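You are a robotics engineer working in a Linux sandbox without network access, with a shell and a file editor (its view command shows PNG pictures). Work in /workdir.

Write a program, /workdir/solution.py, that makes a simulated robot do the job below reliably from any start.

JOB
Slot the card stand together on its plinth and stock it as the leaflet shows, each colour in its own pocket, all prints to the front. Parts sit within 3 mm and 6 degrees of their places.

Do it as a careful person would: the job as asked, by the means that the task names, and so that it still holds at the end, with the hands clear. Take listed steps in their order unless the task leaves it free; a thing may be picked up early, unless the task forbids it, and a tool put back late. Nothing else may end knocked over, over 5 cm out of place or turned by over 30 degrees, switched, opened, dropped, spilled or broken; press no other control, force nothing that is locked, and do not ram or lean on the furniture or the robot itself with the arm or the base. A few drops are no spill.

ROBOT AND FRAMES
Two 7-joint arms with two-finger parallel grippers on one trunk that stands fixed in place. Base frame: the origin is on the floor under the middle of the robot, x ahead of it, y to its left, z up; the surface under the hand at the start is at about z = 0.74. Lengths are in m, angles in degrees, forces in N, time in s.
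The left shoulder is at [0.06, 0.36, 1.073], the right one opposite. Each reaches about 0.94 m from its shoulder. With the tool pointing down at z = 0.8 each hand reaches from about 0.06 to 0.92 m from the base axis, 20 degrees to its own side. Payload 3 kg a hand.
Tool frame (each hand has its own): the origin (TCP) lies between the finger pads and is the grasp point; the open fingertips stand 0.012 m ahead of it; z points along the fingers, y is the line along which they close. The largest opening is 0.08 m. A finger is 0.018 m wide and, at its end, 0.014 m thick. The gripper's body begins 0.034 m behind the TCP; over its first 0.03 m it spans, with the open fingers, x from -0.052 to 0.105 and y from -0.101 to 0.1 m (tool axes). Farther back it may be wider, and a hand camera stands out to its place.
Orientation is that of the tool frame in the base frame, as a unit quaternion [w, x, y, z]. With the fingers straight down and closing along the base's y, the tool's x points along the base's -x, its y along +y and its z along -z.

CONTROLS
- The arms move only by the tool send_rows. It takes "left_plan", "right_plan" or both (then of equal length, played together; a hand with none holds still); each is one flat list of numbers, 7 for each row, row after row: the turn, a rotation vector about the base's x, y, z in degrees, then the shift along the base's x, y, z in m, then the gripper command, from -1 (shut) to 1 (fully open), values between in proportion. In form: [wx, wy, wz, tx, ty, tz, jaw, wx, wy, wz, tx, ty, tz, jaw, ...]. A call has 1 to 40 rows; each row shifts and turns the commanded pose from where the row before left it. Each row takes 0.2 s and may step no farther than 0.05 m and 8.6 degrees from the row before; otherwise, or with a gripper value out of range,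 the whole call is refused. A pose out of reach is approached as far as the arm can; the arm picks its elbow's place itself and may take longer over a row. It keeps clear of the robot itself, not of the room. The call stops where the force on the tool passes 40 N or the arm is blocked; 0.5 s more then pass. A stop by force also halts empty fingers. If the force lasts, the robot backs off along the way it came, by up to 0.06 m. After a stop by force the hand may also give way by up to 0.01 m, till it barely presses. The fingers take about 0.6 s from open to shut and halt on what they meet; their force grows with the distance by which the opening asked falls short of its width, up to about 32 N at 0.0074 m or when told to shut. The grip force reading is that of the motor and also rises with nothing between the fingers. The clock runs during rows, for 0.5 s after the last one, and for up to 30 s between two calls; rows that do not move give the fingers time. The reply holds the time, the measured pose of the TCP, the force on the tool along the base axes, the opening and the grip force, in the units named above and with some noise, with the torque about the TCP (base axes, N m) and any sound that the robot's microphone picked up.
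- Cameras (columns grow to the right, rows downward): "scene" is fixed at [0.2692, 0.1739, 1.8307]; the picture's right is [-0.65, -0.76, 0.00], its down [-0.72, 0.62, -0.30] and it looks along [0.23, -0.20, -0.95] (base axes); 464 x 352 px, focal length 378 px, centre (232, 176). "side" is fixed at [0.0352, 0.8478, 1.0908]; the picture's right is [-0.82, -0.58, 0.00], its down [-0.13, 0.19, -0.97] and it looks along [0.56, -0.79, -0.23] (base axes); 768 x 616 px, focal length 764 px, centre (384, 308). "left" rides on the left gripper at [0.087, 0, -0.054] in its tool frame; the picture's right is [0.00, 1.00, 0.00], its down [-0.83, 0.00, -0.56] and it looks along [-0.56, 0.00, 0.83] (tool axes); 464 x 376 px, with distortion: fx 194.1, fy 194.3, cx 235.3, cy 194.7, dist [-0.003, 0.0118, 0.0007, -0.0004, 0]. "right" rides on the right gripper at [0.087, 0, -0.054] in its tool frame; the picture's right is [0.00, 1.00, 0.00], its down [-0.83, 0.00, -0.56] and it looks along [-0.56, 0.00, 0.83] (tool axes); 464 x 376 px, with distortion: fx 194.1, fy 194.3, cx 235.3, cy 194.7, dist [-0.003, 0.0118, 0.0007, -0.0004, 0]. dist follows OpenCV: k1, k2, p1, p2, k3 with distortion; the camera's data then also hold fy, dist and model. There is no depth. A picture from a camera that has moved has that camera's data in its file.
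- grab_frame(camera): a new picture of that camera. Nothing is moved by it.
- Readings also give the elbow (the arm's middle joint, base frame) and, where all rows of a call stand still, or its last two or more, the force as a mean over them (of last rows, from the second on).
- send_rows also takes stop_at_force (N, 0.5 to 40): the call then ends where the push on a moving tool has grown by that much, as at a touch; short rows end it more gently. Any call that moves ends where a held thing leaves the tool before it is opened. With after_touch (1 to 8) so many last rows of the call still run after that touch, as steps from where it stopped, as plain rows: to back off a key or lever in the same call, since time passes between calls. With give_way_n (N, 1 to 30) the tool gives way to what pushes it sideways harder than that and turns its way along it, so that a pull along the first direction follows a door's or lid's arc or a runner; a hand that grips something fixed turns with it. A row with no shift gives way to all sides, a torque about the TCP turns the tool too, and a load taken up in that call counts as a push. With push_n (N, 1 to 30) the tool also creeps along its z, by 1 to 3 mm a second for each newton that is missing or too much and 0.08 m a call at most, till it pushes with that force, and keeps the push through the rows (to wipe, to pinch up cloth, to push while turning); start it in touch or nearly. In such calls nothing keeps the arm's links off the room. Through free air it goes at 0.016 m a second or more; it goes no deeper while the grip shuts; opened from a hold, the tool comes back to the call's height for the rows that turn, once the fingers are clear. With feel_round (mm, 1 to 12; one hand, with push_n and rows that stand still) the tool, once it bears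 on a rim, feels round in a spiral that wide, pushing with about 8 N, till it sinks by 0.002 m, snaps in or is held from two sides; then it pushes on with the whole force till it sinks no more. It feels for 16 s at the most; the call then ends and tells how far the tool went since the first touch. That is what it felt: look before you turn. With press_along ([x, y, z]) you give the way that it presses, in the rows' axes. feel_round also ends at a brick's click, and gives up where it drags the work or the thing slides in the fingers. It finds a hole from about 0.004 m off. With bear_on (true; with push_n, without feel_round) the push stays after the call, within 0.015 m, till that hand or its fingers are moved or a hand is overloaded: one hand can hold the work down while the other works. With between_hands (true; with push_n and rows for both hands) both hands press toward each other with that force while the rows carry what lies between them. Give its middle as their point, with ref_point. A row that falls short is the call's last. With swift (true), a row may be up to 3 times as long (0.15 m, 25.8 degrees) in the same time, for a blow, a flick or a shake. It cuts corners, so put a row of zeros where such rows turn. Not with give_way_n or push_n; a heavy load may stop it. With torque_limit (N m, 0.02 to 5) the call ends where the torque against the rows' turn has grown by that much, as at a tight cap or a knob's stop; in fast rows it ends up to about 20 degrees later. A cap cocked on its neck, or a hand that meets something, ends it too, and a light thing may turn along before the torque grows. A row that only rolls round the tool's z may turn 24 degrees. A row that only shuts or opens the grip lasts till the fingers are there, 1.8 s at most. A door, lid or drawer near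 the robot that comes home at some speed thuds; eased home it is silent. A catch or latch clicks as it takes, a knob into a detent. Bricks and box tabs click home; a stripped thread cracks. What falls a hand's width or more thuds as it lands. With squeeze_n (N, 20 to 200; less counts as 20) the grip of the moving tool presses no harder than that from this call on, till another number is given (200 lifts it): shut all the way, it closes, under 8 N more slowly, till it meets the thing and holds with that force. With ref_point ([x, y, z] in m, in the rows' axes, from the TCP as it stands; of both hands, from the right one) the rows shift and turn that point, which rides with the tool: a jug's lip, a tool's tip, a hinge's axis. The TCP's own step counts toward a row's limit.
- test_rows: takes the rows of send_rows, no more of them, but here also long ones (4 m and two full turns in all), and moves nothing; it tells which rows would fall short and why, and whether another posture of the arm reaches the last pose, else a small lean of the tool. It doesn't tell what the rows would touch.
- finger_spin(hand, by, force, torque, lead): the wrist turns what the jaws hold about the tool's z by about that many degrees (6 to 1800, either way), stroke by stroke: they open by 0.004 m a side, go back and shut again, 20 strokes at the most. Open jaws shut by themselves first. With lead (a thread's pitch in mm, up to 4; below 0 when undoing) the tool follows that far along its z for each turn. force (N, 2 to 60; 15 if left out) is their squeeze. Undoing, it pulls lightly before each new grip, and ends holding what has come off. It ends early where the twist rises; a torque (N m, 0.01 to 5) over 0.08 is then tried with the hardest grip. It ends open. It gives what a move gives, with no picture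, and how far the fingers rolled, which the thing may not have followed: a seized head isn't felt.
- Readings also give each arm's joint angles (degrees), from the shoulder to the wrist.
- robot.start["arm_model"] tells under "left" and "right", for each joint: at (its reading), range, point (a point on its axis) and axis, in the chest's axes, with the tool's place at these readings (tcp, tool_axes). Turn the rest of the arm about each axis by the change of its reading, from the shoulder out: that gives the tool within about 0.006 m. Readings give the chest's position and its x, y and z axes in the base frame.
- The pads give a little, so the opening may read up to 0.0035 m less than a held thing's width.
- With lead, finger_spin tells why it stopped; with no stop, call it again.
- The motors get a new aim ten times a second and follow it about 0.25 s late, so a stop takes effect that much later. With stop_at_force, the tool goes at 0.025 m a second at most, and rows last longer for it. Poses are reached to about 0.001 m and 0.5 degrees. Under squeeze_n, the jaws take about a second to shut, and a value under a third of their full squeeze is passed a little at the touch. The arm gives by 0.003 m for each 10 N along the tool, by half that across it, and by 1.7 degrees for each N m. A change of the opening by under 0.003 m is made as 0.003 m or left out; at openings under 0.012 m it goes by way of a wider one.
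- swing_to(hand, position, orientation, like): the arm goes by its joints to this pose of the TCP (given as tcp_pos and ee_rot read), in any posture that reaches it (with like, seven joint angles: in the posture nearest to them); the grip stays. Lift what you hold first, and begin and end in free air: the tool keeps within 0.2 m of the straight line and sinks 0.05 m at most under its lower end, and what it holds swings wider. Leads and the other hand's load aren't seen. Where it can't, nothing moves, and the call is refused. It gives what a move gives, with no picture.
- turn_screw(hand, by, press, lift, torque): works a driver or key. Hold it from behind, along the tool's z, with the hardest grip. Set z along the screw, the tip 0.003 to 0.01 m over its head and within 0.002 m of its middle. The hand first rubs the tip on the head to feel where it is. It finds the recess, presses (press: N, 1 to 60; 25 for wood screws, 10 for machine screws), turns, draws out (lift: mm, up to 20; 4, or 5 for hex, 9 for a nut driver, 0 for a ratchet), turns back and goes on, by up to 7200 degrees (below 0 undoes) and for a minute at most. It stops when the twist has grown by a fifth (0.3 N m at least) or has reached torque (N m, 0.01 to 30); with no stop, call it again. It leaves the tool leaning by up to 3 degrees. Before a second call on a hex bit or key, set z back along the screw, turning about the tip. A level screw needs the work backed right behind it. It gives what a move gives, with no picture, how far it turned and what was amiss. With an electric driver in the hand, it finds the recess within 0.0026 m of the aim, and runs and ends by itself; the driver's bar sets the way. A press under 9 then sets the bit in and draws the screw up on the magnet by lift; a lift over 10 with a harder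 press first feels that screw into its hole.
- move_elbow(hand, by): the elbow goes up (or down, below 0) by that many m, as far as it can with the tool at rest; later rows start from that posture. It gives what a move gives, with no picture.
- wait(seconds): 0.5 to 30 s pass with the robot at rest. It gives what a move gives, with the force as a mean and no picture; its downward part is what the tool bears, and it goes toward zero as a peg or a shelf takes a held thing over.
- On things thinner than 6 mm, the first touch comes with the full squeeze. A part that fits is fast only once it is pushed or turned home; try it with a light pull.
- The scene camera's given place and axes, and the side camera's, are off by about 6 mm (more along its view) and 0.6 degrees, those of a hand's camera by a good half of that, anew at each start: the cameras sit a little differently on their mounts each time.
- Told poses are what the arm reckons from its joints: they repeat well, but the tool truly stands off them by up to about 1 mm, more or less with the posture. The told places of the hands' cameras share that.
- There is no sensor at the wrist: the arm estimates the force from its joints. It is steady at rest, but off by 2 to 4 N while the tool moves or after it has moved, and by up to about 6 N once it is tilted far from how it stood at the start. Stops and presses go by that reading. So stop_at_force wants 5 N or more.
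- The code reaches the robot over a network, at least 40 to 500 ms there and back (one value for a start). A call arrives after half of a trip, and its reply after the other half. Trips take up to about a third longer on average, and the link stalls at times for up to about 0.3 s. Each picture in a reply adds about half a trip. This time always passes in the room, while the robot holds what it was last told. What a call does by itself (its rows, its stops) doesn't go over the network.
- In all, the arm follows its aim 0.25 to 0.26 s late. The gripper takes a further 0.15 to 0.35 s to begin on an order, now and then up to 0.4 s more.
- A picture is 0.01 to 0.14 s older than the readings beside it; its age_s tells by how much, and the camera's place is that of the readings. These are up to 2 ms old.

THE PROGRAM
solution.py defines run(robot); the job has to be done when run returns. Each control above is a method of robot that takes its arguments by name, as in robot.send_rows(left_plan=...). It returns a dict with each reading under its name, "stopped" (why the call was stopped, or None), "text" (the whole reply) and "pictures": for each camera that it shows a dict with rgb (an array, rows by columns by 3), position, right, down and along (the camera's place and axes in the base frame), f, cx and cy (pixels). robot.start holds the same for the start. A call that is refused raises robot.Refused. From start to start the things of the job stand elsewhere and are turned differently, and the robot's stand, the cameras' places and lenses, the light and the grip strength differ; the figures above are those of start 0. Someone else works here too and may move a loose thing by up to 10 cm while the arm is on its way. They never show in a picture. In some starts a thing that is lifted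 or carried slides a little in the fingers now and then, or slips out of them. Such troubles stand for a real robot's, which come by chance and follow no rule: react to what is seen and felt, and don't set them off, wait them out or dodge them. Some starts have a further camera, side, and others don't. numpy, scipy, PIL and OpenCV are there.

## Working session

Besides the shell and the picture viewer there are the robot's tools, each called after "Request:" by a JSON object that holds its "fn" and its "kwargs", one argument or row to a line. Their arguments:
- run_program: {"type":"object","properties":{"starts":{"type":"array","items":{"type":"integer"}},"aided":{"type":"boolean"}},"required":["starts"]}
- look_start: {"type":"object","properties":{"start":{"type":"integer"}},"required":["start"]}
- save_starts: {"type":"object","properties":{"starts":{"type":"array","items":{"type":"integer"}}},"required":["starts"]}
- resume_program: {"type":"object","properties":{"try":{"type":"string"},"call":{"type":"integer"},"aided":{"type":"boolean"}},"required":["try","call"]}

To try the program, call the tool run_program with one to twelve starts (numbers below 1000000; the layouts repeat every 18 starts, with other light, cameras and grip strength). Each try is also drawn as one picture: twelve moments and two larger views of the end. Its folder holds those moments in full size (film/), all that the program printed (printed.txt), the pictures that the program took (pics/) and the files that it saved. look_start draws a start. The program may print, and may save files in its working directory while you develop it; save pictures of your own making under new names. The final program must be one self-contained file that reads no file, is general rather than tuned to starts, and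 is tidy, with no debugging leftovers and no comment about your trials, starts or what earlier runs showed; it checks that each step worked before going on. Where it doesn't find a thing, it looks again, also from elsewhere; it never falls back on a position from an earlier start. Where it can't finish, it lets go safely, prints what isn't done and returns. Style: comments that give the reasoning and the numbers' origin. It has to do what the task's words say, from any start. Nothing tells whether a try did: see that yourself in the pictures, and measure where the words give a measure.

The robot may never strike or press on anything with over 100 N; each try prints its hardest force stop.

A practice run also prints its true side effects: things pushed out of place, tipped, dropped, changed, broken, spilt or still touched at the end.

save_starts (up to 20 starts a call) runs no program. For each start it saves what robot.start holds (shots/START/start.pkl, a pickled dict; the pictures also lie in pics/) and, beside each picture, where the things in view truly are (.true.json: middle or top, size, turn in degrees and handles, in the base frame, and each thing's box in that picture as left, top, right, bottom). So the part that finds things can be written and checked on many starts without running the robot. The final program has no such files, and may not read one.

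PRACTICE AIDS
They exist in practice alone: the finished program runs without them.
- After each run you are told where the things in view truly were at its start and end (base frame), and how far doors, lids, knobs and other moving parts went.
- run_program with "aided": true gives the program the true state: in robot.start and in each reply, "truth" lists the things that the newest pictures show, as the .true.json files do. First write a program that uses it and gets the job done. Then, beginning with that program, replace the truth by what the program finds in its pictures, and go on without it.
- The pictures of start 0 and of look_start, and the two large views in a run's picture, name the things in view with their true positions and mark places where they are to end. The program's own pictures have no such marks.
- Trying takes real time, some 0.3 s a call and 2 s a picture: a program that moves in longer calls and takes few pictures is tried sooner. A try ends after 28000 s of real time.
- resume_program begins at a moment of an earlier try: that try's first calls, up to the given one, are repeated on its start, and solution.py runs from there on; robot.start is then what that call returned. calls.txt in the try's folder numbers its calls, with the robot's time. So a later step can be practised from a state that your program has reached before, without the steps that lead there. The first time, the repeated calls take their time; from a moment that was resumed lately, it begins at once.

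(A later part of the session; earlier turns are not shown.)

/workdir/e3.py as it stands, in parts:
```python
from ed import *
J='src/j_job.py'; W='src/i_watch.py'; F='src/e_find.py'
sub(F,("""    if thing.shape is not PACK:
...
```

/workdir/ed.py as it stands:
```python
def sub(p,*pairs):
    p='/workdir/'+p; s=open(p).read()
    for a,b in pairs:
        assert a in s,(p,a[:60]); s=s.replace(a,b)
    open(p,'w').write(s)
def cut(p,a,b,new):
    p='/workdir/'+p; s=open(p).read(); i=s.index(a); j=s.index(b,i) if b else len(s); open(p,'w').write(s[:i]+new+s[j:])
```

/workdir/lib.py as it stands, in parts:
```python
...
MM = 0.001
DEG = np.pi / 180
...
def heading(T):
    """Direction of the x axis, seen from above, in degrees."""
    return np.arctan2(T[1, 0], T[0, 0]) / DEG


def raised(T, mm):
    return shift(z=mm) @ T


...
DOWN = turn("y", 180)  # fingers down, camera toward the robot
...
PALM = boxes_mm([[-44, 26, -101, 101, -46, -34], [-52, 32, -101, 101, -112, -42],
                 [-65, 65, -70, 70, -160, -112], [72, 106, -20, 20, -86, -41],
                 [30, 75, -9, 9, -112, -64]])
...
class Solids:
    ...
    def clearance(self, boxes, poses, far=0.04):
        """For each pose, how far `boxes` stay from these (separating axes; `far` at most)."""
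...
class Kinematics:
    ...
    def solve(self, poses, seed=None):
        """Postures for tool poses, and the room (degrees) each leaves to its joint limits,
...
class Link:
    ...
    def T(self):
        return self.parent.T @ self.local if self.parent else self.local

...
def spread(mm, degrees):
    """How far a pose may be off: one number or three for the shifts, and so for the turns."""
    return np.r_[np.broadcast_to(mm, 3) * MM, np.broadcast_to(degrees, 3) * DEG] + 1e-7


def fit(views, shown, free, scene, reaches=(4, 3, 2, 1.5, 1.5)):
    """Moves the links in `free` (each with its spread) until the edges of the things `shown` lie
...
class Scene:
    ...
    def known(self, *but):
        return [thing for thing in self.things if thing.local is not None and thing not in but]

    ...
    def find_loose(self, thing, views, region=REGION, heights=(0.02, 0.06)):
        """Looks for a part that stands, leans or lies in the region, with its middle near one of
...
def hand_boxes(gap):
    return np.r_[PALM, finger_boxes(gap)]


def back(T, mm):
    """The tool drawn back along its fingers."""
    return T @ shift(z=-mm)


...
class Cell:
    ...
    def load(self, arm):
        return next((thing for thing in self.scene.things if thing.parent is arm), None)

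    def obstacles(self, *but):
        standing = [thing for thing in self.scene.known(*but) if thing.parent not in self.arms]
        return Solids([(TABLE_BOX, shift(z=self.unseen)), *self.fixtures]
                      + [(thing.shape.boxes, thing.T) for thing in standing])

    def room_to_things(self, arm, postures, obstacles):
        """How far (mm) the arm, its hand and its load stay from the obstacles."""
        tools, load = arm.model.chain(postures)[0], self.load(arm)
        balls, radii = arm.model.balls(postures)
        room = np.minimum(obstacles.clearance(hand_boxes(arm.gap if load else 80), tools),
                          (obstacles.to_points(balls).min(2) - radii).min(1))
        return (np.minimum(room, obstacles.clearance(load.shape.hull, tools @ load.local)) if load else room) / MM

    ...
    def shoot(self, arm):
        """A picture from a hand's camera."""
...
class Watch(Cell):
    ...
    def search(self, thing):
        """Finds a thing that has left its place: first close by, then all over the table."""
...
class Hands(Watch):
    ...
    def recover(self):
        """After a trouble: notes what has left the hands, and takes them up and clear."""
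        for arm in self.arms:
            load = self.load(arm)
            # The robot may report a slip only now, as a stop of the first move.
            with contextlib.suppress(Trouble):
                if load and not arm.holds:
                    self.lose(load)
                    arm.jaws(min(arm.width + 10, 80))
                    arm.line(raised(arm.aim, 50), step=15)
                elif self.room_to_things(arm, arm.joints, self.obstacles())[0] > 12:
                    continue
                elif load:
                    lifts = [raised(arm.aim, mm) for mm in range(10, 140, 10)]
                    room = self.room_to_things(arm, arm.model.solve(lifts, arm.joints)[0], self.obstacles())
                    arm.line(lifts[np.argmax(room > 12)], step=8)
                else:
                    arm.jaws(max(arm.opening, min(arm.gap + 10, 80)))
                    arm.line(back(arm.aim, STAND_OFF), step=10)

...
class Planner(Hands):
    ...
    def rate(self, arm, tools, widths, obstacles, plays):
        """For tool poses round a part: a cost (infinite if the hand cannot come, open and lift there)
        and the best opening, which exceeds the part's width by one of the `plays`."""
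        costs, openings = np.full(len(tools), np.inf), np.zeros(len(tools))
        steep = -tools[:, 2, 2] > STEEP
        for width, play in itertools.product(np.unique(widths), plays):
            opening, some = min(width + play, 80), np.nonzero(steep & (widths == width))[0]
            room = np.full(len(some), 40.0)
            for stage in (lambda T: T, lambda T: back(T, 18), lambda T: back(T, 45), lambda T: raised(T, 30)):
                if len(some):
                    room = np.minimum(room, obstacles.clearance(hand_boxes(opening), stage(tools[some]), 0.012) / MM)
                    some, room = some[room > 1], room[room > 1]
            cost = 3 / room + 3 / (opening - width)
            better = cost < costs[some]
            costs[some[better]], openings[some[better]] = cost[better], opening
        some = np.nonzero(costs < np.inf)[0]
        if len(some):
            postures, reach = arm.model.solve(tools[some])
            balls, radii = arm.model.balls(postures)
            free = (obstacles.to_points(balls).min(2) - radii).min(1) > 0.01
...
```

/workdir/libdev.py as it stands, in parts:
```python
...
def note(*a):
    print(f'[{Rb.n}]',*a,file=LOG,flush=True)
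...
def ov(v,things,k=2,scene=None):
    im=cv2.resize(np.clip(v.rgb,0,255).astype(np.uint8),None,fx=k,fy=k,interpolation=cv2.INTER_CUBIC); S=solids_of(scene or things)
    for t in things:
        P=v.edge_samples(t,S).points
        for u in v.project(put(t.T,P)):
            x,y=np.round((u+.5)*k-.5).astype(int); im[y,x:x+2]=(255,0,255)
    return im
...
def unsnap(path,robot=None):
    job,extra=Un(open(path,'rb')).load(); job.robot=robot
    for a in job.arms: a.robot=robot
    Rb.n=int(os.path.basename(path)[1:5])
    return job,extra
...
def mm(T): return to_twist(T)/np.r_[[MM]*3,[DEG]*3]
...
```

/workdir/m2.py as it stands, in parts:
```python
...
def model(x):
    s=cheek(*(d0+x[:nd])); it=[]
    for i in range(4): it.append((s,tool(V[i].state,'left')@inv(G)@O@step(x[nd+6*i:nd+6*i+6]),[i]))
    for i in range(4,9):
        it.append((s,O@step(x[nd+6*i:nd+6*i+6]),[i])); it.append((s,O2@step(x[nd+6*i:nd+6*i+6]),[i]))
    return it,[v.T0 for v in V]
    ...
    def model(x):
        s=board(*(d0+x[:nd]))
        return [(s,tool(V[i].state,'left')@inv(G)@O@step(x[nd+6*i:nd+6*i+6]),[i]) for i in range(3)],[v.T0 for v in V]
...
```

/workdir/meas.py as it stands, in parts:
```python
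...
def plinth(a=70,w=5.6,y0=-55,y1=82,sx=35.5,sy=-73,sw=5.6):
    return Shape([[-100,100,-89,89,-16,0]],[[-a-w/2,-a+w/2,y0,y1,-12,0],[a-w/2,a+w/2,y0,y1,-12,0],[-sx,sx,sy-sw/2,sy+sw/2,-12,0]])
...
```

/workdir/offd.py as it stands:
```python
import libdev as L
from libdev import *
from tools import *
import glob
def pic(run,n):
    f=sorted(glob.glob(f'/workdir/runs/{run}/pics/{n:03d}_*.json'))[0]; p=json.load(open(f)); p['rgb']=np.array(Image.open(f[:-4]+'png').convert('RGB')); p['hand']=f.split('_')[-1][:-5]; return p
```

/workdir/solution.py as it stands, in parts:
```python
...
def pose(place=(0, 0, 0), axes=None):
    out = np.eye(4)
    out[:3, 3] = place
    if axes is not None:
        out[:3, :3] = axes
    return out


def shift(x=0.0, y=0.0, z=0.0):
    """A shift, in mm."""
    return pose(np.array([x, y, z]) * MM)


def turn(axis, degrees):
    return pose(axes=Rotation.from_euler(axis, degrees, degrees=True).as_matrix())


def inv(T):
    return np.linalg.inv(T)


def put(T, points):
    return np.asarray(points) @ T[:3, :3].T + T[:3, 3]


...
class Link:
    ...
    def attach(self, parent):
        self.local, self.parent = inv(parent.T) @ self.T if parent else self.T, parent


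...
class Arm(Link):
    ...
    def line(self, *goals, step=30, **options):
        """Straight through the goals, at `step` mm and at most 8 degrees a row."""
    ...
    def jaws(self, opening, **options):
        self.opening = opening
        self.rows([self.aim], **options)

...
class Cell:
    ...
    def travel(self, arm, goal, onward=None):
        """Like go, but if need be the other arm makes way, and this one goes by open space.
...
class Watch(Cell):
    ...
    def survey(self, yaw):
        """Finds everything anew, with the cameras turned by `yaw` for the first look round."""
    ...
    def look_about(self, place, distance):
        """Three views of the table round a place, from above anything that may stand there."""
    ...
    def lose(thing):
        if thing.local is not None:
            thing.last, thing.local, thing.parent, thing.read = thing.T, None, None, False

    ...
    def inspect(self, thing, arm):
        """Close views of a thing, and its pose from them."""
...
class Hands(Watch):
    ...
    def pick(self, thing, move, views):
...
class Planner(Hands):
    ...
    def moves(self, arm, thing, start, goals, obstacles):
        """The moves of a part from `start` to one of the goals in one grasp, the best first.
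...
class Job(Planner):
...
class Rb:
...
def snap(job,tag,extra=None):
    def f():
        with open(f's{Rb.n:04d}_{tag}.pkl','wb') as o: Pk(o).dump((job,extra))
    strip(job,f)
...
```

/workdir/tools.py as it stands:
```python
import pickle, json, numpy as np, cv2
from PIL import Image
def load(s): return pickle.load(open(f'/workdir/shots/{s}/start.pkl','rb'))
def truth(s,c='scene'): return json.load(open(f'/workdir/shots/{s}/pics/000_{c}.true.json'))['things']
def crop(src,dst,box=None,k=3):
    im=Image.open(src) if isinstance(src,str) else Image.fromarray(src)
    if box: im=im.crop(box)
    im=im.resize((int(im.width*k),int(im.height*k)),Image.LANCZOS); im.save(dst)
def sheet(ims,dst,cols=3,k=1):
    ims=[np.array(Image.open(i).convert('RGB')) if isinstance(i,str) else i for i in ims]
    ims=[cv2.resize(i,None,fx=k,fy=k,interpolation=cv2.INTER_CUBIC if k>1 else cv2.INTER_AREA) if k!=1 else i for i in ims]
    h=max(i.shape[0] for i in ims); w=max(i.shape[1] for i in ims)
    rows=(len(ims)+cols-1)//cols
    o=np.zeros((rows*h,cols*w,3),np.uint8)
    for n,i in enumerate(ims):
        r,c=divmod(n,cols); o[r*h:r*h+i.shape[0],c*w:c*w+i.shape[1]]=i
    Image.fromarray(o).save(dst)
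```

View /workdir/v/a.png

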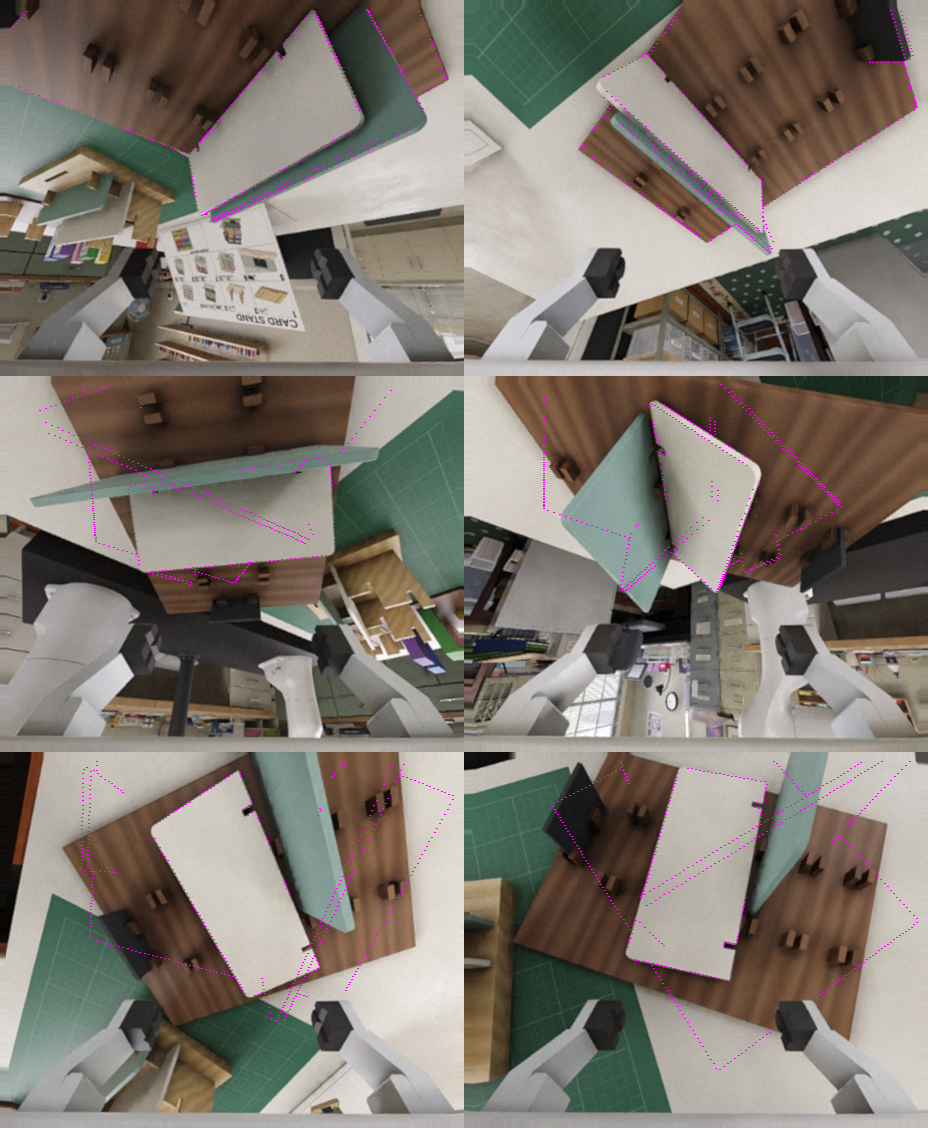

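```bash
cd /workdir && python - <<'E'
import glob,re
for d in sorted(glob.glob('runs/0*_start*')):
    try: L=open(d+'/log.txt').read().split('\n')
    except: continue
    last=None;z0=None;n=0
    for i,l in enumerate(L):
        m=re.search(r'\]\s+pick (.*?) (left|right) cost',l)
        if m: last=m.group(1); pi=i; hand=m.group(2)[0]
        if 'TROUBLE' in l and ('left the tool' in l or 'slipped out' in l) and last:
            mv=[x for x in L[pi:i] if re.search(r'(send_|swing) '+hand,x)]
            k=[j for j,x in enumerate(mv) if 'squeeze' in x]
            P=[re.search(r'\[\s*([-\d.]+)\s+([-\d.]+)\s+([-\d.]+)\s*\] F',x) for x in mv[k[-1]:]] if k else []
            P=[[float(v) for v in p.groups()] for p in P if p]
            nxt=[x for x in L[i:i+120] if re.search('FIND|TROUBLE in (search|next)|RIVAL',x)][:1]
            if P: print(d[5:],last,'moves',len(P)-1,'d',[round(a-b) for a,b in zip(P[-1],P[0])],re.sub(r'array|\s+',' ',nxt[0])[:95] if nxt else '')
E
```

```text
015_start0 board 4 moves 2 d [0, 0, 65] 
016_start7 cheek 2 moves 2 d [0, 0, 131] [153] FIND cheek 2 True ( ([577.99, 351.75, 802.26]),  ([-0., -0., 1.]))
018_start19 board 2 moves 3 d [0, 0, 130] [158] FIND board 2 False 
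018_start19 yellow pack moves 2 d [0, -1, 156] [427] FIND yellow pack True ( ([ 752.41, -429.4 , 752.02]),  ([0., 1., 0.]))
018_start19 yellow pack moves 2 d [0, 0, 129] [467] FIND yellow pack True ( ([ 437.22, -402.08, 759.28]),  ([-0.01, 1. , -0. ]))
018_start19 yellow pack moves 2 d [0, 1, 131] [533] FIND yellow pack True ( ([ 455.01, -403.64, 797.2 ]),  ([0., 0., 1.]))
018_start25 shelf 1 moves 1 d [-1, 0, 40] [376] FIND shelf 1 True ( ([ 354.45, -310.23, 777.32]),  ([0., 0., 1.]))
018_start25 pink pack moves 2 d [0, 0, 128] [599] FIND pink pack True ( ([592.01, 166.6 , 790.08]),  ([ 0., -0., 1.]))
018_start30 board 1 moves 1 d [0, 0, 39] [150] FIND board 1 False 
018_start30 shelf 2 moves 1 d [-1, 0, 40] [328] FIND shelf 2 True ( ([ 453.57, -308.86, 777.54]),  ([-0., 0., 1.]))
018_start30 shelf 2 moves 2 d [0, 0, 41] [328] FIND shelf 2 True ( ([ 453.57, -308.86, 777.54]),  ([-0., 0., 1.]))
022_start35 shelf 2 moves 1 d [0, 0, 40] [279] FIND shelf 2 True ( ([ 354.75, -310.39, 777.49]),  ([0., 0., 1.]))
022_start39 cheek 2 moves 3 d [-8, -39, 130] [133] FIND cheek 2 True ( ([529.95, 230.3 , 781.88]),  ([-0.84, -0.03, 0.55]))
022_start41 cheek 2 moves 2 d [0, 0, 110] [102] FIND cheek 2 True ( ([581.76, 311.02, 802.33]),  ([0.01, 0. , 1. ]))
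022_start41 cheek 2 moves 5 d [-69, -221, 30] [130] FIND cheek 2 True ( ([457.79, 57.04, 804.85]),  ([-0.01, -0.1 , 1. ]))
022_start41 price sign moves 2 d [0, 0, 65] [466] FIND price sign False 
023_start40 green pack moves 2 d [0, 0, 168] [768] FIND green pack True ( ([ 412.06, -243.06, 797.85]),  ([ 0.01, -0.01, 1. ]))
023_start40 purple pack moves 1 d [0, 0, 39] [847] FIND purple pack True ( ([ 458.7 , -378.61, 797.52]),  ([0. , 0.01, 1. ]))
023_start43 board 3 moves 2 d [0, 0, 130] [211] FIND board 3 True ( ([482.28, 313.23, 791.45]),  ([-0. , -0.27, 0.96]))
023_start45 blue pack moves 1 d [-1, 0, 38] [518] FIND blue pack True ( ([ 521.02, -314.83, 798.84]),  ([0., 0., 1.]))
023_start46 pink pack moves 2 d [0, 0, 170] [444] FIND pink pack True ( ([ 637.73, -257.84, 775.01]),  ([-0.43, -0.9 , -0. ]))
023_start48 cheek 1 moves 2 d [0, 1, 125] [97] FIND cheek 1 False 
```

```bash
cd /workdir && cat build.py; for f in x2.py x5.py smoke.py tr.sh; do echo "## $f"; head -c 1800 $f; done
```

```text
import sys,glob
src='\n\n\n'.join(open(f).read().strip('\n') for f in sorted(glob.glob('/workdir/src/[a-z]_*.py')))+'\n'
open('/workdir/lib.py','w').write(src)
dev=open('/workdir/devlib.py').read()
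open('/workdir/libdev.py','w').write(src+dev.replace("open('log.txt','a')","sys.stdout"))
if len(sys.argv)>1: src+='\n\n'+dev+open(sys.argv[1]).read()
open('/workdir/solution.py','w').write(src)
## x2.py
def mm(T): return to_twist(T)/np.r_[[MM]*3,[DEG]*3]
def tight(J,part,seat,tag):
    S=J.scene; P=S.plinth
    arm0=J.best_move(part,[P.T@seat]+([P.T@seat@turn('z',180)] if part in S.boards else [])); arm=arm0.arm; obs=J.other(arm)
    V=[J.look_at(arm,outline(part),0.2)]
    J.still_there(part,V); save_ov(tag+'look',V,[part],S.known())
    mv=J.best_move(part,[arm0.goal]); arm=mv.arm; obs=J.other(arm); goal=inv(P.T)@mv.goal
    note(tag,arm.name,mv.cost,mv.opening,mv.release)
    J.pick(part,mv,V)
    depth=24 if part in S.boards else 12
    tool=lambda up: raised(P.T@goal@inv(part.local),up)
    J.travel(arm,tool(depth+25))
    q=arm.model.solve([tool(depth),tool(0),tool(80)],arm.joints)[0]
    foot=put(P.T@goal,np.array([[x,y,depth+2] for x,y in ([(s*4,t) for s in(-1,1) for t in(-70,0,70)] if part.shape is CHEEK else [(t,s*4) for s in(-1,1) for t in(-74,-66,66,74)])])*MM)
    n=(P.T@goal)[:3,0 if part.shape is CHEEK else 1]
    vp=J.viewpoint(obs,foot,0.18,lambda d:min(abs(d@n),0.6),q)
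    J.travel(obs,vp)
    seated=[t for t in S.things if t.parent is P]
    def measure():
        V=[J.shoot(arm),J.shoot(obs)]
        G=spread((1,.1,1),(.1,1.5,.1))
        Rg=abs(inv(part.local)[:3,:3]); G=np.r_[Rg@G[:3],Rg@G[3:]]
        fit(V,[P,part]+seated,{P:spread((1,1,.3),(.05,.05,.5)),part:G,V[1].stand:spread(1,.15),V[0].stand:spread(.05,.03),**{t:spread(.15,.1) for t in seated}},S.known(),(3,2,1.5,1.5))
        note('   rel',mm(inv(P.T@goal)@part.T),'dist',np.linalg.norm(V[1].eye-foot.mean(0)),'grip',mm(mv.grasp.T@part.local))
        return V
    V=measure(); save_ov(tag+'h0',V,[P,part]+seated,S.known())
    for i in range(2):
        arm.arrive(tool(depth+2)); V=measure()
    save_ov(tag+'h1',V,[P,part]+seated,S.known(),3)
    snap(J,tag+'hover',(part,goal,mv))
    why=arm## x5.py
import glob
def run(robot):
    f=sorted(glob.glob('/workdir/runs/018_start18/s*_adv_shelf3.pkl'))[0]
    rb=Rb(robot); J,V=unsnap(f,rb); J.readings.update(robot.start); S=J.scene; t=S.shelves[2]; arm=J.left
    for a in J.arms: a.aim=a.tool
    m=J.first_move(t,J.goals(t,J.cur)); G=t.T@m.grasp.T; note(arm.tool[:3,3],J.right.tool[:3,3])
    def test(tag,*goals):
        plan=[]; A=arm.aim
        for B in goals:
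            plan+=[*Rotation.from_matrix(B[:3,:3]@A[:3,:3].T).as_rotvec(degrees=True),*(B[:3,3]-A[:3,3]),1]; A=B
        try: r=robot.test_rows(left_plan=[float(x) for x in plan]); note(tag,r['text'][:700])
        except robot.Refused as e: note(tag,'REF',e)
    test('line',*[between(arm.aim,raised(back(G,55),60),s) for s in np.linspace(.1,1,10)],back(G,55),G)
    for dx in (0,15,30,45,60,90):
        T=shift(dx)@back(G,55); q,_=arm.model.solve(T)
        try: arm.swing(T,q[0]); note('ok',dx,J.room_between(arm,q,J.right.joints)); break
        except NoWay: note('no',dx,J.room_between(arm,q,J.right.joints))
    try: arm.line(back(G,55),step=10)
    except Trouble as e: note(e)
## smoke.py
# kinematic dry run: ideal robot, ideal sight; exercises travel, planner and the job's control flow
from offd import *
import sys,time
OUT=[]; L.note=lambda *a:OUT.append(' '.join(map(str,a))); L.snap=lambda *a:None
class Dry:
    class Refused(Exception): pass
    def __init__(s,n): s.start=load(n); s.n=0
    def st(s,a,T,q):
        x,y,z,w=Rotation.from_matrix(T[:3,:3]).as_quat(); h=a.name; s.n+=1
        return {h+'_tcp_pos':T[:3,3],h+'_ee_rot':[w,x,y,z],h+'_joint angles':q/DEG,h+'_finger_gap':max(a.opening,a.width*(a.opening==0))*MM,'stopped':None}
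    def send_rows(s,left_plan=None,right_plan=None,**k):
        touch=0; a=s.J.left if left_plan else s.J.right; T=a.aim
        q,re=a.model.solve(T,a.joints); r=s.st(a,T,q[0]); a.aim=T
        if touch: r['stopped']='as much as was asked'
        if re[0]<0: r['out of reach']=1; OUT.append('OUT OF REACH')
        return r
    def swing_to(s,hand,position,orientation,like):
        a=getattr(s.J,hand); w,x,y,z=orientation
        return s.st(a,pose(position,Rotation.from_quat([x,y,z,w]).as_matrix()),np.array(like)*DEG)
Hands.lower=staticmethod(lambda arm,tool:arm.line(tool) or True)
class V0:
    def __init__(s,arm): s.eye=put(arm.tool,CAMERA[:3,3]); s.stand=Link(np.eye(4))
L.fit=lambda views,shown,free,scene,reaches=0:{t:(1,100) for t in shown}
Cell.shoot=lambda s,arm:V0(arm); Scene.read_print=lambda s,p,V:setattr(p,'read',p.read or p.T[2,1]<.5); Scene.colour_fits=lambda *a:True
for n in eval(sys.argv[1]) if len(sys.argv)>1 else [0]:
    R=Dry(n); J=R.J=Job(R); S=J.scene; t0=time.time(); OUT.clear(); P=pickle.load(open(f'/workdir/data/s{n}.pkl','rb'))
    try:
        J.unseen=270; J.sweep(0)
        for t in S.things: t.local=P.get(t.name)
        for t in S.racked: t.attach(S.rack)
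        for p in S.packs:
        ## tr.sh
# tr.sh run : troubles, with the part at hand
for d in runs/$1*; do echo "== $d"; awk '/ADVANCE/{p=$3 $4} /TROUBLE|NOT |left the tool|SETDOWN/{s=$0; if(s~/left the tool/ && s!~/TROUBLE|NOT/) s=$1 " SLIP " $7 $8 $9 $10 $11; sub(/TROUBLE in /,"",s); k=s; sub(/^\[[0-9]*\] */,"",k); if(k!=l && s~/^\[/) print p, substr(s,1,'${2:-90}'); l=k}' $d/log.txt | head -${3:-9}; done
```

```bash
cd /workdir
python - <<'E'
from ed import *
sub('src/j_job.py',
('''                elif self.room_to_things(arm, arm.joints, self.obstacles())[0] > 12:
''','''                elif (load or arm.opening) and self.room_to_things(arm, arm.joints, self.obstacles())[0] > 12:
'''),
('''            for stage in (lambda T: T, lambda T: back(T, 18), lambda T: back(T, 45), lambda T: raised(T, 30)):
                if len(some):
                    room = np.minimum(room, obstacles.clearance(hand_boxes(opening), stage(tools[some]), 0.012) / MM)
''','''            for gap, stage in ((opening, tools), (width, tools), (opening, back(tools, 18)),
                               (opening, back(tools, 45)), (opening, raised(tools, 30))):
                if len(some):
                    room = np.minimum(room, obstacles.clearance(hand_boxes(gap), stage[some], 0.012) / MM)
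'''))
E
python build.py; python - <<'E'
import pickle,numpy as np
from lib import *
for n in range(18):
    P=pickle.load(open(f'/workdir/data/s{n}.pkl','rb'))
    print(n,*[f"{k} {np.round(P[k][:2,3],2)} {heading(P[k]):.0f} |" for k in ('plinth','rack','tray','leaflet')])
E
```

```text
0 plinth [ 0.52 -0.04] -94 | rack [0.51 0.36] -72 | tray [ 0.49 -0.31] -89 | leaflet [ 0.74 -0.02] -94 |
1 plinth [ 0.53 -0.07] -90 | rack [0.52 0.24] -97 | tray [ 0.49 -0.36] -90 | leaflet [ 0.74 -0.05] -88 |
2 plinth [ 0.62 -0.04] -95 | rack [0.61 0.33] -70 | tray [ 0.59 -0.31] -90 | leaflet [ 0.86 -0.02] -88 |
3 plinth [ 0.46 -0.02] -94 | rack [0.45 0.26] -82 | tray [ 0.44 -0.31] -90 | leaflet [ 0.69 -0.05] -90 |
4 plinth [ 0.47 -0.01] -88 | rack [0.44 0.26] -78 | tray [ 0.45 -0.32] -90 | leaflet [0.71 0.01] -91 |
5 plinth [ 0.46 -0.01] -91 | rack [0.45 0.34] -100 | tray [ 0.44 -0.26] -90 | leaflet [0.7  0.06] -91 |
6 plinth [0.57 0.02] -87 | rack [0.54 0.31] -74 | tray [ 0.54 -0.26] -90 | leaflet [0.79 0.03] -92 |
7 plinth [ 0.46 -0.  ] -102 | rack [0.45 0.32] -76 | tray [ 0.44 -0.31] -90 | leaflet [ 0.7  -0.01] -90 |
8 plinth [0.46 0.03] -95 | rack [0.46 0.37] -91 | tray [ 0.44 -0.26] -90 | leaflet [0.7  0.13] -89 |
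9 plinth [0.51 0.1 ] -87 | rack [0.49 0.38] -99 | tray [ 0.49 -0.26] -89 | leaflet [0.76 0.01] -84 |
10 plinth [0.51 0.08] -93 | rack [0.52 0.43] -100 | tray [ 0.49 -0.21] -90 | leaflet [0.74 0.12] -90 |
11 plinth [0.51 0.08] -92 | rack [0.5  0.36] -105 | tray [ 0.49 -0.21] -90 | leaflet [0.76 0.06] -84 |
12 plinth [ 0.57 -0.02] -84 | rack [0.57 0.29] -100 | tray [ 0.54 -0.31] -90 | leaflet [ 0.81 -0.  ] -84 |
13 plinth [0.51 0.07] -90 | rack [0.52 0.35] -77 | tray [ 0.49 -0.21] -90 | leaflet [0.73 0.05] -88 |
14 plinth [0.6  0.13] -89 | rack [0.59 0.41] -106 | tray [ 0.59 -0.21] -90 | leaflet [0.83 0.06] -92 |
15 plinth [ 0.5  -0.02] -106 | rack [0.51 0.25] -92 | tray [ 0.49 -0.31] -90 | leaflet [0.75 0.04] -90 |
16 plinth [ 0.47 -0.02] -87 | rack [0.44 0.26] -75 | tray [ 0.44 -0.31] -92 | leaflet [0.72 0.  ] -85 |
17 plinth [ 0.47 -0.02] -96 | rack [0.44 0.28] -89 | tray [ 0.44 -0.31] -90 | leaflet [ 0.7  -0.02] -88 |
```

```bash
cd /workdir && cat > x6.py <<'E'
def lay(J,t,goal,tilt,axis):
    """dev: stand the part at goal tilted, let it topple"""
    S=J.scene; arm=J.left
    mv=[m for m in J.moves(arm,t,t.T,[goal],J.obstacles(t))][0]
    V=J.inspect(t,arm); J.pick(t,mv,V)
    G=raised(goal@turn(axis,tilt),3)@inv(t.local)
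    J.travel(arm,raised(G,20),G); arm.line(G,step=5)
    arm.jaws(80); t.attach(None); arm.line(back(arm.aim,60),step=15); J.lose(t)
def run(robot):
    J=Job(Rb(robot)); J.survey(0); S=J.scene; P=S.plinth.T; R=S.rack.T
    lay(J,S.sign,P@shift(-40,-60,0),20,'x')
    lay(J,S.boards[0],P@shift(0,10,0),-15,'x')
    lay(J,S.cheeks[1],pose([0.36,0.05,0.742])@turn('z',200),15,'y')
    lay(J,S.boards[1],R@shift(0,-52,28),15,'x')
    for t in (S.sign,S.boards[0],S.cheeks[1],S.boards[1]):
        for d in (0.3,0.22): J.look_about(put(t.last,t.shape.middle),d)
    snap(J,'flat')
E
python build.py x6.py && python -c "import ast;ast.parse(open('solution.py').read())"
```

```text
(no output)
```

Request:
{"fn": "run_program", "kwargs": {
  "starts": [6]
}}

```text
start 6: the program ran to its end; ended at 297 s after 171 calls; force stops 0; side effects: none; picture: runs/024_start6/film.png
truly, at the start (base frame, m): card stand plinth middle [0.571, 0.018, 0.748], turned -87.0 degrees; price sign middle [0.414, 0.271, 0.77], turned -74.0 degrees; low cross board middle [0.457, 0.283, 0.777], turned -74.0 degrees; cross board middle [0.5, 0.296, 0.792], turned -74.0 degrees; cross board middle [0.544, 0.308, 0.792], turned -74.0 degrees; tall cross board middle [0.587, 0.321, 0.797], turned -74.0 degrees; stepped cheek middle [0.63, 0.333, 0.802], turned -74.0 degrees; stepped cheek middle [0.673, 0.346, 0.802], turned -74.0 degrees; pocket shelf middle [0.395, -0.26, 0.778], turned -90.0 degrees; pocket shelf middle [0.454, -0.26, 0.778], turned -90.0 degrees; pocket shelf middle [0.513, -0.26, 0.778], turned -90.0 degrees; note card pack middle [0.746, -0.39, 0.79], turned 136.0 degrees; note card pack middle [0.766, -0.283, 0.79], turned 149.0 degrees; note card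 pack middle [0.572, -0.316, 0.798], turned -90.0 degrees; note card pack middle [0.724, -0.161, 0.796], turned -163.0 degrees; note card pack middle [0.628, -0.204, 0.798], turned -90.0 degrees
truly, at the end (base frame, m): card stand plinth middle [0.571, 0.018, 0.748], turned -87.0 degrees; price sign middle [0.487, 0.053, 0.758], turned -86.0 degrees; low cross board middle [0.602, 0.02, 0.758], turned -87.0 degrees; cross board middle [0.456, 0.283, 0.766], turned -74.0 degrees; cross board middle [0.543, 0.308, 0.792], turned -74.0 degrees; tall cross board middle [0.586, 0.321, 0.797], turned -74.0 degrees; stepped cheek middle [0.63, 0.333, 0.802], turned -74.0 degrees; stepped cheek middle [0.323, 0.031, 0.742], turned -61.0 degrees; pocket shelf middle [0.395, -0.26, 0.778], turned -90.0 degrees; pocket shelf middle [0.454, -0.26, 0.778], turned -90.0 degrees; pocket shelf middle [0.513, -0.26, 0.778], turned -90.0 degrees; note card pack middle [0.746, -0.39, 0.79], turned 136.0 degrees; note card pack middle [0.766, -0.283, 0.79], turned 149.0 degrees; note card pack middle [0.572, -0.316, 0.798], turned -90.0 degrees; note card pack middle [0.724, -0.161, 0.796], turned -163.0 degrees; note card pack middle [0.628, -0.204, 0.798], turned -90.0 degrees
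```

```bash
cd /workdir && ls runs/024_start6/*.pkl; cat > t28.py <<'E'
from offd import *
import sys,time
N=L.note; L.note=lambda *a:None
fs=sorted(glob.glob('runs/024_start6/s*_about.pkl')); ims=[]
for i,f in enumerate(fs):
    J,V=unsnap(f); S=J.scene; t=(S.sign,S.boards[0],S.cheeks[1],S.boards[1])[i//2]; place=put(t.last,t.shape.middle); t0=time.time()
    r=S.find_loose(t,V,place[:2,None]+[-.16,.16],(0.02,0.06,0.1,0.15))
    print(t.name,r,(put(t.T,t.shape.middle)*1e3,t.T[2,:3]) if r else '',round(time.time()-t0))
    if i%2: ims.append(ov(V[0],[t],1,S.known()) if r else V[0].rgb.clip(0,255).astype(np.uint8))
cv2.imwrite('v/a.png',np.vstack([np.hstack(ims[:2]),np.hstack(ims[2:])])[...,::-1])
E
python t28.py
```

```text
runs/024_start6/s0056_survey.pkl
runs/024_start6/s0058_i_pricesign.pkl
runs/024_start6/s0074_i_board1.pkl
runs/024_start6/s0089_i_cheek2.pkl
runs/024_start6/s0104_i_board2.pkl
runs/024_start6/s0125_about.pkl
runs/024_start6/s0132_about.pkl
runs/024_start6/s0138_about.pkl
runs/024_start6/s0145_about.pkl
runs/024_start6/s0151_about.pkl
runs/024_start6/s0157_about.pkl
runs/024_start6/s0165_about.pkl
runs/024_start6/s0171_about.pkl
runs/024_start6/s0171_flat.pkl
price sign False  1
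price sign False  1
board 1 True (array([601.22,  20.04, 756.17]), array([-0.  , -0.99,  0.17])) 1
board 1 True (array([602.29,  19.58, 757.84]), array([-0., -1., -0.])) 1
cheek 2 True (array([322.29,  30.43, 742.53]), array([-1.  , -0.  , -0.01])) 0
cheek 2 True (array([321.84,  30.16, 742.49]), array([-1.  ,  0.01, -0.05])) 0
board 2 True (array([455.39, 282.74, 767.23]), array([ 0., -1.,  0.])) 1
board 2 True (array([453.11, 283.81, 764.84]), array([-0.01,  1.  ,  0.01])) 1
```

View /workdir/v/a.png

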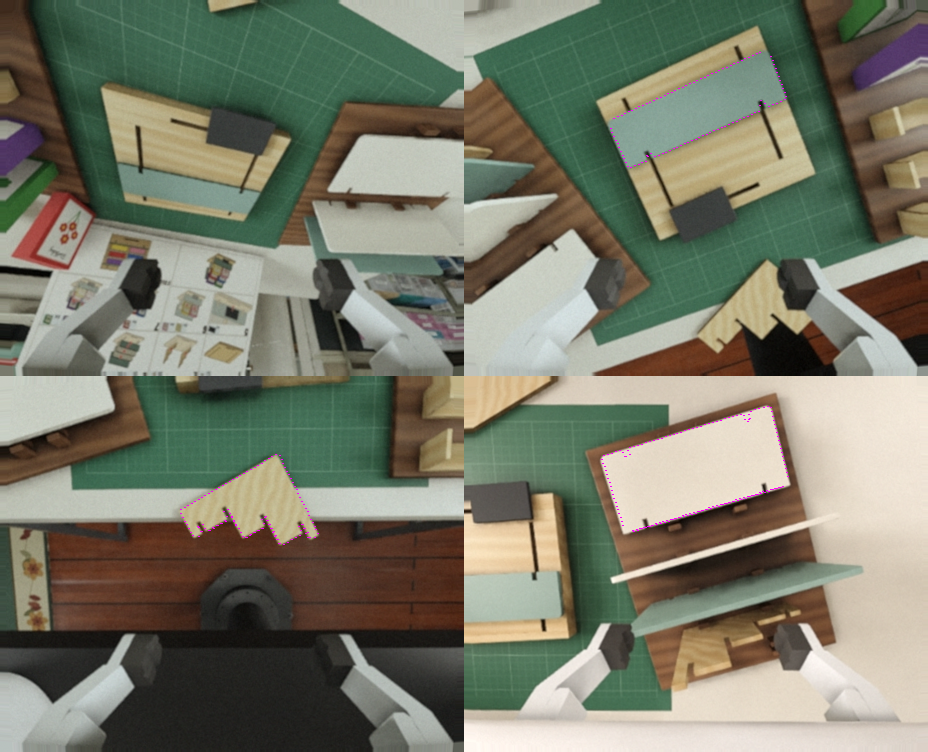

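```bash
cd /workdir && cat > x7.py <<'E'
import glob
def pinch(J,t,arm,G,width,play,tilt,name):
    S=J.scene; T=t.T@G
    J.travel(arm,back(T,40),T); arm.jaws(min(width+play,80))
    hit=arm.line(back(T,-3),step=3,stop_at_force=6); note('hit',hit,mm(inv(T)@arm.tool))
    if hit: arm.line(back(arm.aim,0.5))
    v0=J.shoot(arm); i0=ov(v0,[t],2,S.known())
    arm.width=width; arm.jaws(0,squeeze_n=200); note('GAP',name,arm.gap,'want',width)
    t.attach(arm); arm.line(raised(arm.aim,40),step=10); arm.line(raised(arm.aim,80),step=20); note('GAP',arm.gap)
    ims=[i0]
    for k in range(3):
        v=J.shoot(arm); b=t.local; fit([v],[t],{t:spread(3,4)},S.known(),(8,6,4,3,2)); note('INHAND',mm(inv(b)@t.local),arm.gap)
        if k!=1: ims.append(ov(v,[t],2,S.known()))
        if k==0: arm.line(arm.aim@tilt,step=20)
        if k==1: J.robot.wait(seconds=20)
    cv2.imwrite(f'p_{name}.jpg',np.hstack([i[250:,130:800] for i in ims])[...,::-1])
    arm.line(raised(T,100),step=30); arm.line(raised(T,10),step=20); arm.line(raised(T,1),step=3,stop_at_force=6); arm.jaws(min(width+play,80)); t.attach(None); arm.line(back(arm.aim,60))
def best(J,t,arm,Gs):
    Gs=[g for g in Gs if (t.T@g)[2,2]<-.6]; r=arm.model.solve([t.T@g for g in Gs])[1]
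    room=J.obstacles(t).clearance(PALM,[t.T@g for g in Gs]); note('room',room*1e3,r); return Gs[np.argmax(np.minimum(r,40)+1000*np.minimum(room,.008)*10)]
def run(robot):
    rb=Rb(robot); J,_=unsnap('/workdir/runs/024_start6/s0171_flat.pkl',rb); J.readings.update(robot.start); S=J.scene; arm=J.left
    for a in J.arms: a.aim=a.tool
    for t,n in ((S.boards[0],145),(S.cheeks[1],157),(S.boards[1],165)):
        J2,V=unsnap(f'/workdir/runs/024_start6/s{n:04d}_about.pkl'); t2=[x for x in J2.scene.things if x.name==t.name][0]; place=put(t.last,t.shape.middle)
        J2.scene.find_loose(t2,V,place[:2,None]+[-.16,.16],(0.02,0.06,0.1,0.15)); t.local=t2.T
    Rb.n=171
    t=S.boards[1]; J.inspect(t,arm); phi=30; p=2.4
    n=np.array([np.cos(phi*DEG),0,np.sin(phi*DEG)]); tt=np.array([-n[2],0,n[0]]); K=np.array([72.9,0,0]); z1=(25.1*n[2]+p)/n[0]
    a,b=K@n,np.array([98,0,z1])@n; c=(a+b)/2*n+(K@tt+p-9)*tt
    Gs=[turn('z',m)@shift(*c)@turn('y',-phi)@turn('x',s)@shift(z=10.5)@turn('z',90+f)@DOWN for m in (0,180) for s in (90,-90) for f in (0,180)]
    pinch(J,t,arm,best(J,t,arm,Gs),b-a,30,turn('y',35),'notch')
    t=S.boards[0]; J.inspect(t,arm)
    Gs=[shift(x,0,29)@turn('x',s)@shift(z=10.5)@turn('z',f)@DOWN for x in (86,-86) for s in (90,-90) for f in (0,180)]
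    pinch(J,t,arm,best(J,t,arm,Gs),58,14,turn('y',35),'low')
    t=S.cheeks[1]; J.inspect(t,arm)
    Gs=[shift(0,44.45,80)@turn('y',s*90)@shift(z=12.9)@turn('y',-s*30)@turn('z',f)@DOWN for s in (1,-1) for f in (0,180)]
    pinch(J,t,arm,best(J,t,arm,Gs),47.1,14,turn('y',35),'cheek')
E
python build.py x7.py
```

```text
(no output)
```

Request:
{"fn": "resume_program", "kwargs": {
  "try": "024_start6",
  "call": 171
}}

```text
start 6: the program crashed; ended at 350 s after 21 calls; force stops 1, the hardest at 40 N; side effects: stand board2 is still touched; picture: runs/025_start6/film.png
truly, at the start (base frame, m): card stand plinth middle [0.571, 0.018, 0.748], turned -87.0 degrees; price sign middle [0.414, 0.271, 0.77], turned -74.0 degrees; low cross board middle [0.457, 0.283, 0.777], turned -74.0 degrees; cross board middle [0.5, 0.296, 0.792], turned -74.0 degrees; cross board middle [0.544, 0.308, 0.792], turned -74.0 degrees; tall cross board middle [0.587, 0.321, 0.797], turned -74.0 degrees; stepped cheek middle [0.63, 0.333, 0.802], turned -74.0 degrees; stepped cheek middle [0.673, 0.346, 0.802], turned -74.0 degrees; pocket shelf middle [0.395, -0.26, 0.778], turned -90.0 degrees; pocket shelf middle [0.454, -0.26, 0.778], turned -90.0 degrees; pocket shelf middle [0.513, -0.26, 0.778], turned -90.0 degrees; note card pack middle [0.746, -0.39, 0.79], turned 136.0 degrees; note card pack middle [0.766, -0.283, 0.79], turned 149.0 degrees; note card pack middle [0.572, -0.316, 0.798], turned -90.0 degrees; note card pack middle [0.724, -0.161, 0.796], turned -163.0 degrees; note card pack middle [0.628, -0.204, 0.798], turned -90.0 degrees
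truly, at the end (base frame, m): card stand plinth middle [0.571, 0.018, 0.748], turned -87.0 degrees; price sign middle [0.487, 0.053, 0.758], turned -86.0 degrees; low cross board middle [0.602, 0.02, 0.758], turned -87.0 degrees; cross board middle [0.456, 0.283, 0.766], turned -74.0 degrees; cross board middle [0.543, 0.308, 0.792], turned -74.0 degrees; tall cross board middle [0.586, 0.321, 0.797], turned -74.0 degrees; stepped cheek middle [0.63, 0.333, 0.802], turned -74.0 degrees; stepped cheek middle [0.323, 0.031, 0.742], turned -61.0 degrees; pocket shelf middle [0.395, -0.26, 0.778], turned -90.0 degrees; pocket shelf middle [0.454, -0.26, 0.778], turned -90.0 degrees; pocket shelf middle [0.513, -0.26, 0.778], turned -90.0 degrees; note card pack middle [0.746, -0.39, 0.79], turned 136.0 degrees; note card pack middle [0.766, -0.283, 0.79], turned 149.0 degrees; note card pack middle [0.572, -0.316, 0.798], turned -90.0 degrees; note card pack middle [0.724, -0.161, 0.796], turned -163.0 degrees; note card pack middle [0.628, -0.204, 0.798], turned -90.0 degrees
Traceback (most recent call last):
  File "solution.py", line 2293, in run
    pinch(J,t,arm,best(J,t,arm,Gs),b-a,30,turn('y',35),'notch')
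    ~~~~~^^^^^^^^^^^^^^^^^^^^^^^^^^^^^^^^^^^^^^^^^^^^^^^^^^^^^^
  File "solution.py", line 2278, in pinch
    arm.line(raised(T,100),step=30); arm.line(raised(T,10),step=20); arm.line(raised(T,1),step=3,stop_at_force=6); arm.jaws(min(width+play,80)); t.attach(None); arm.line(back(arm.aim,60))
                                     ~~~~~~~~^^^^^^^^^^^^^^^^^^^^^^
  File "solution.py", line 1036, in line
    return self.rows(poses, **options)
           ~~~~~~~~~^^^^^^^^^^^^^^^^^^
  File "solution.py", line 1022, in rows
    raise self._trouble(why)
<run_path>.Trouble: stopped in row 5 (left hand): the force on the tool passed its limit at 40 N (the readings are from after the stop)
```

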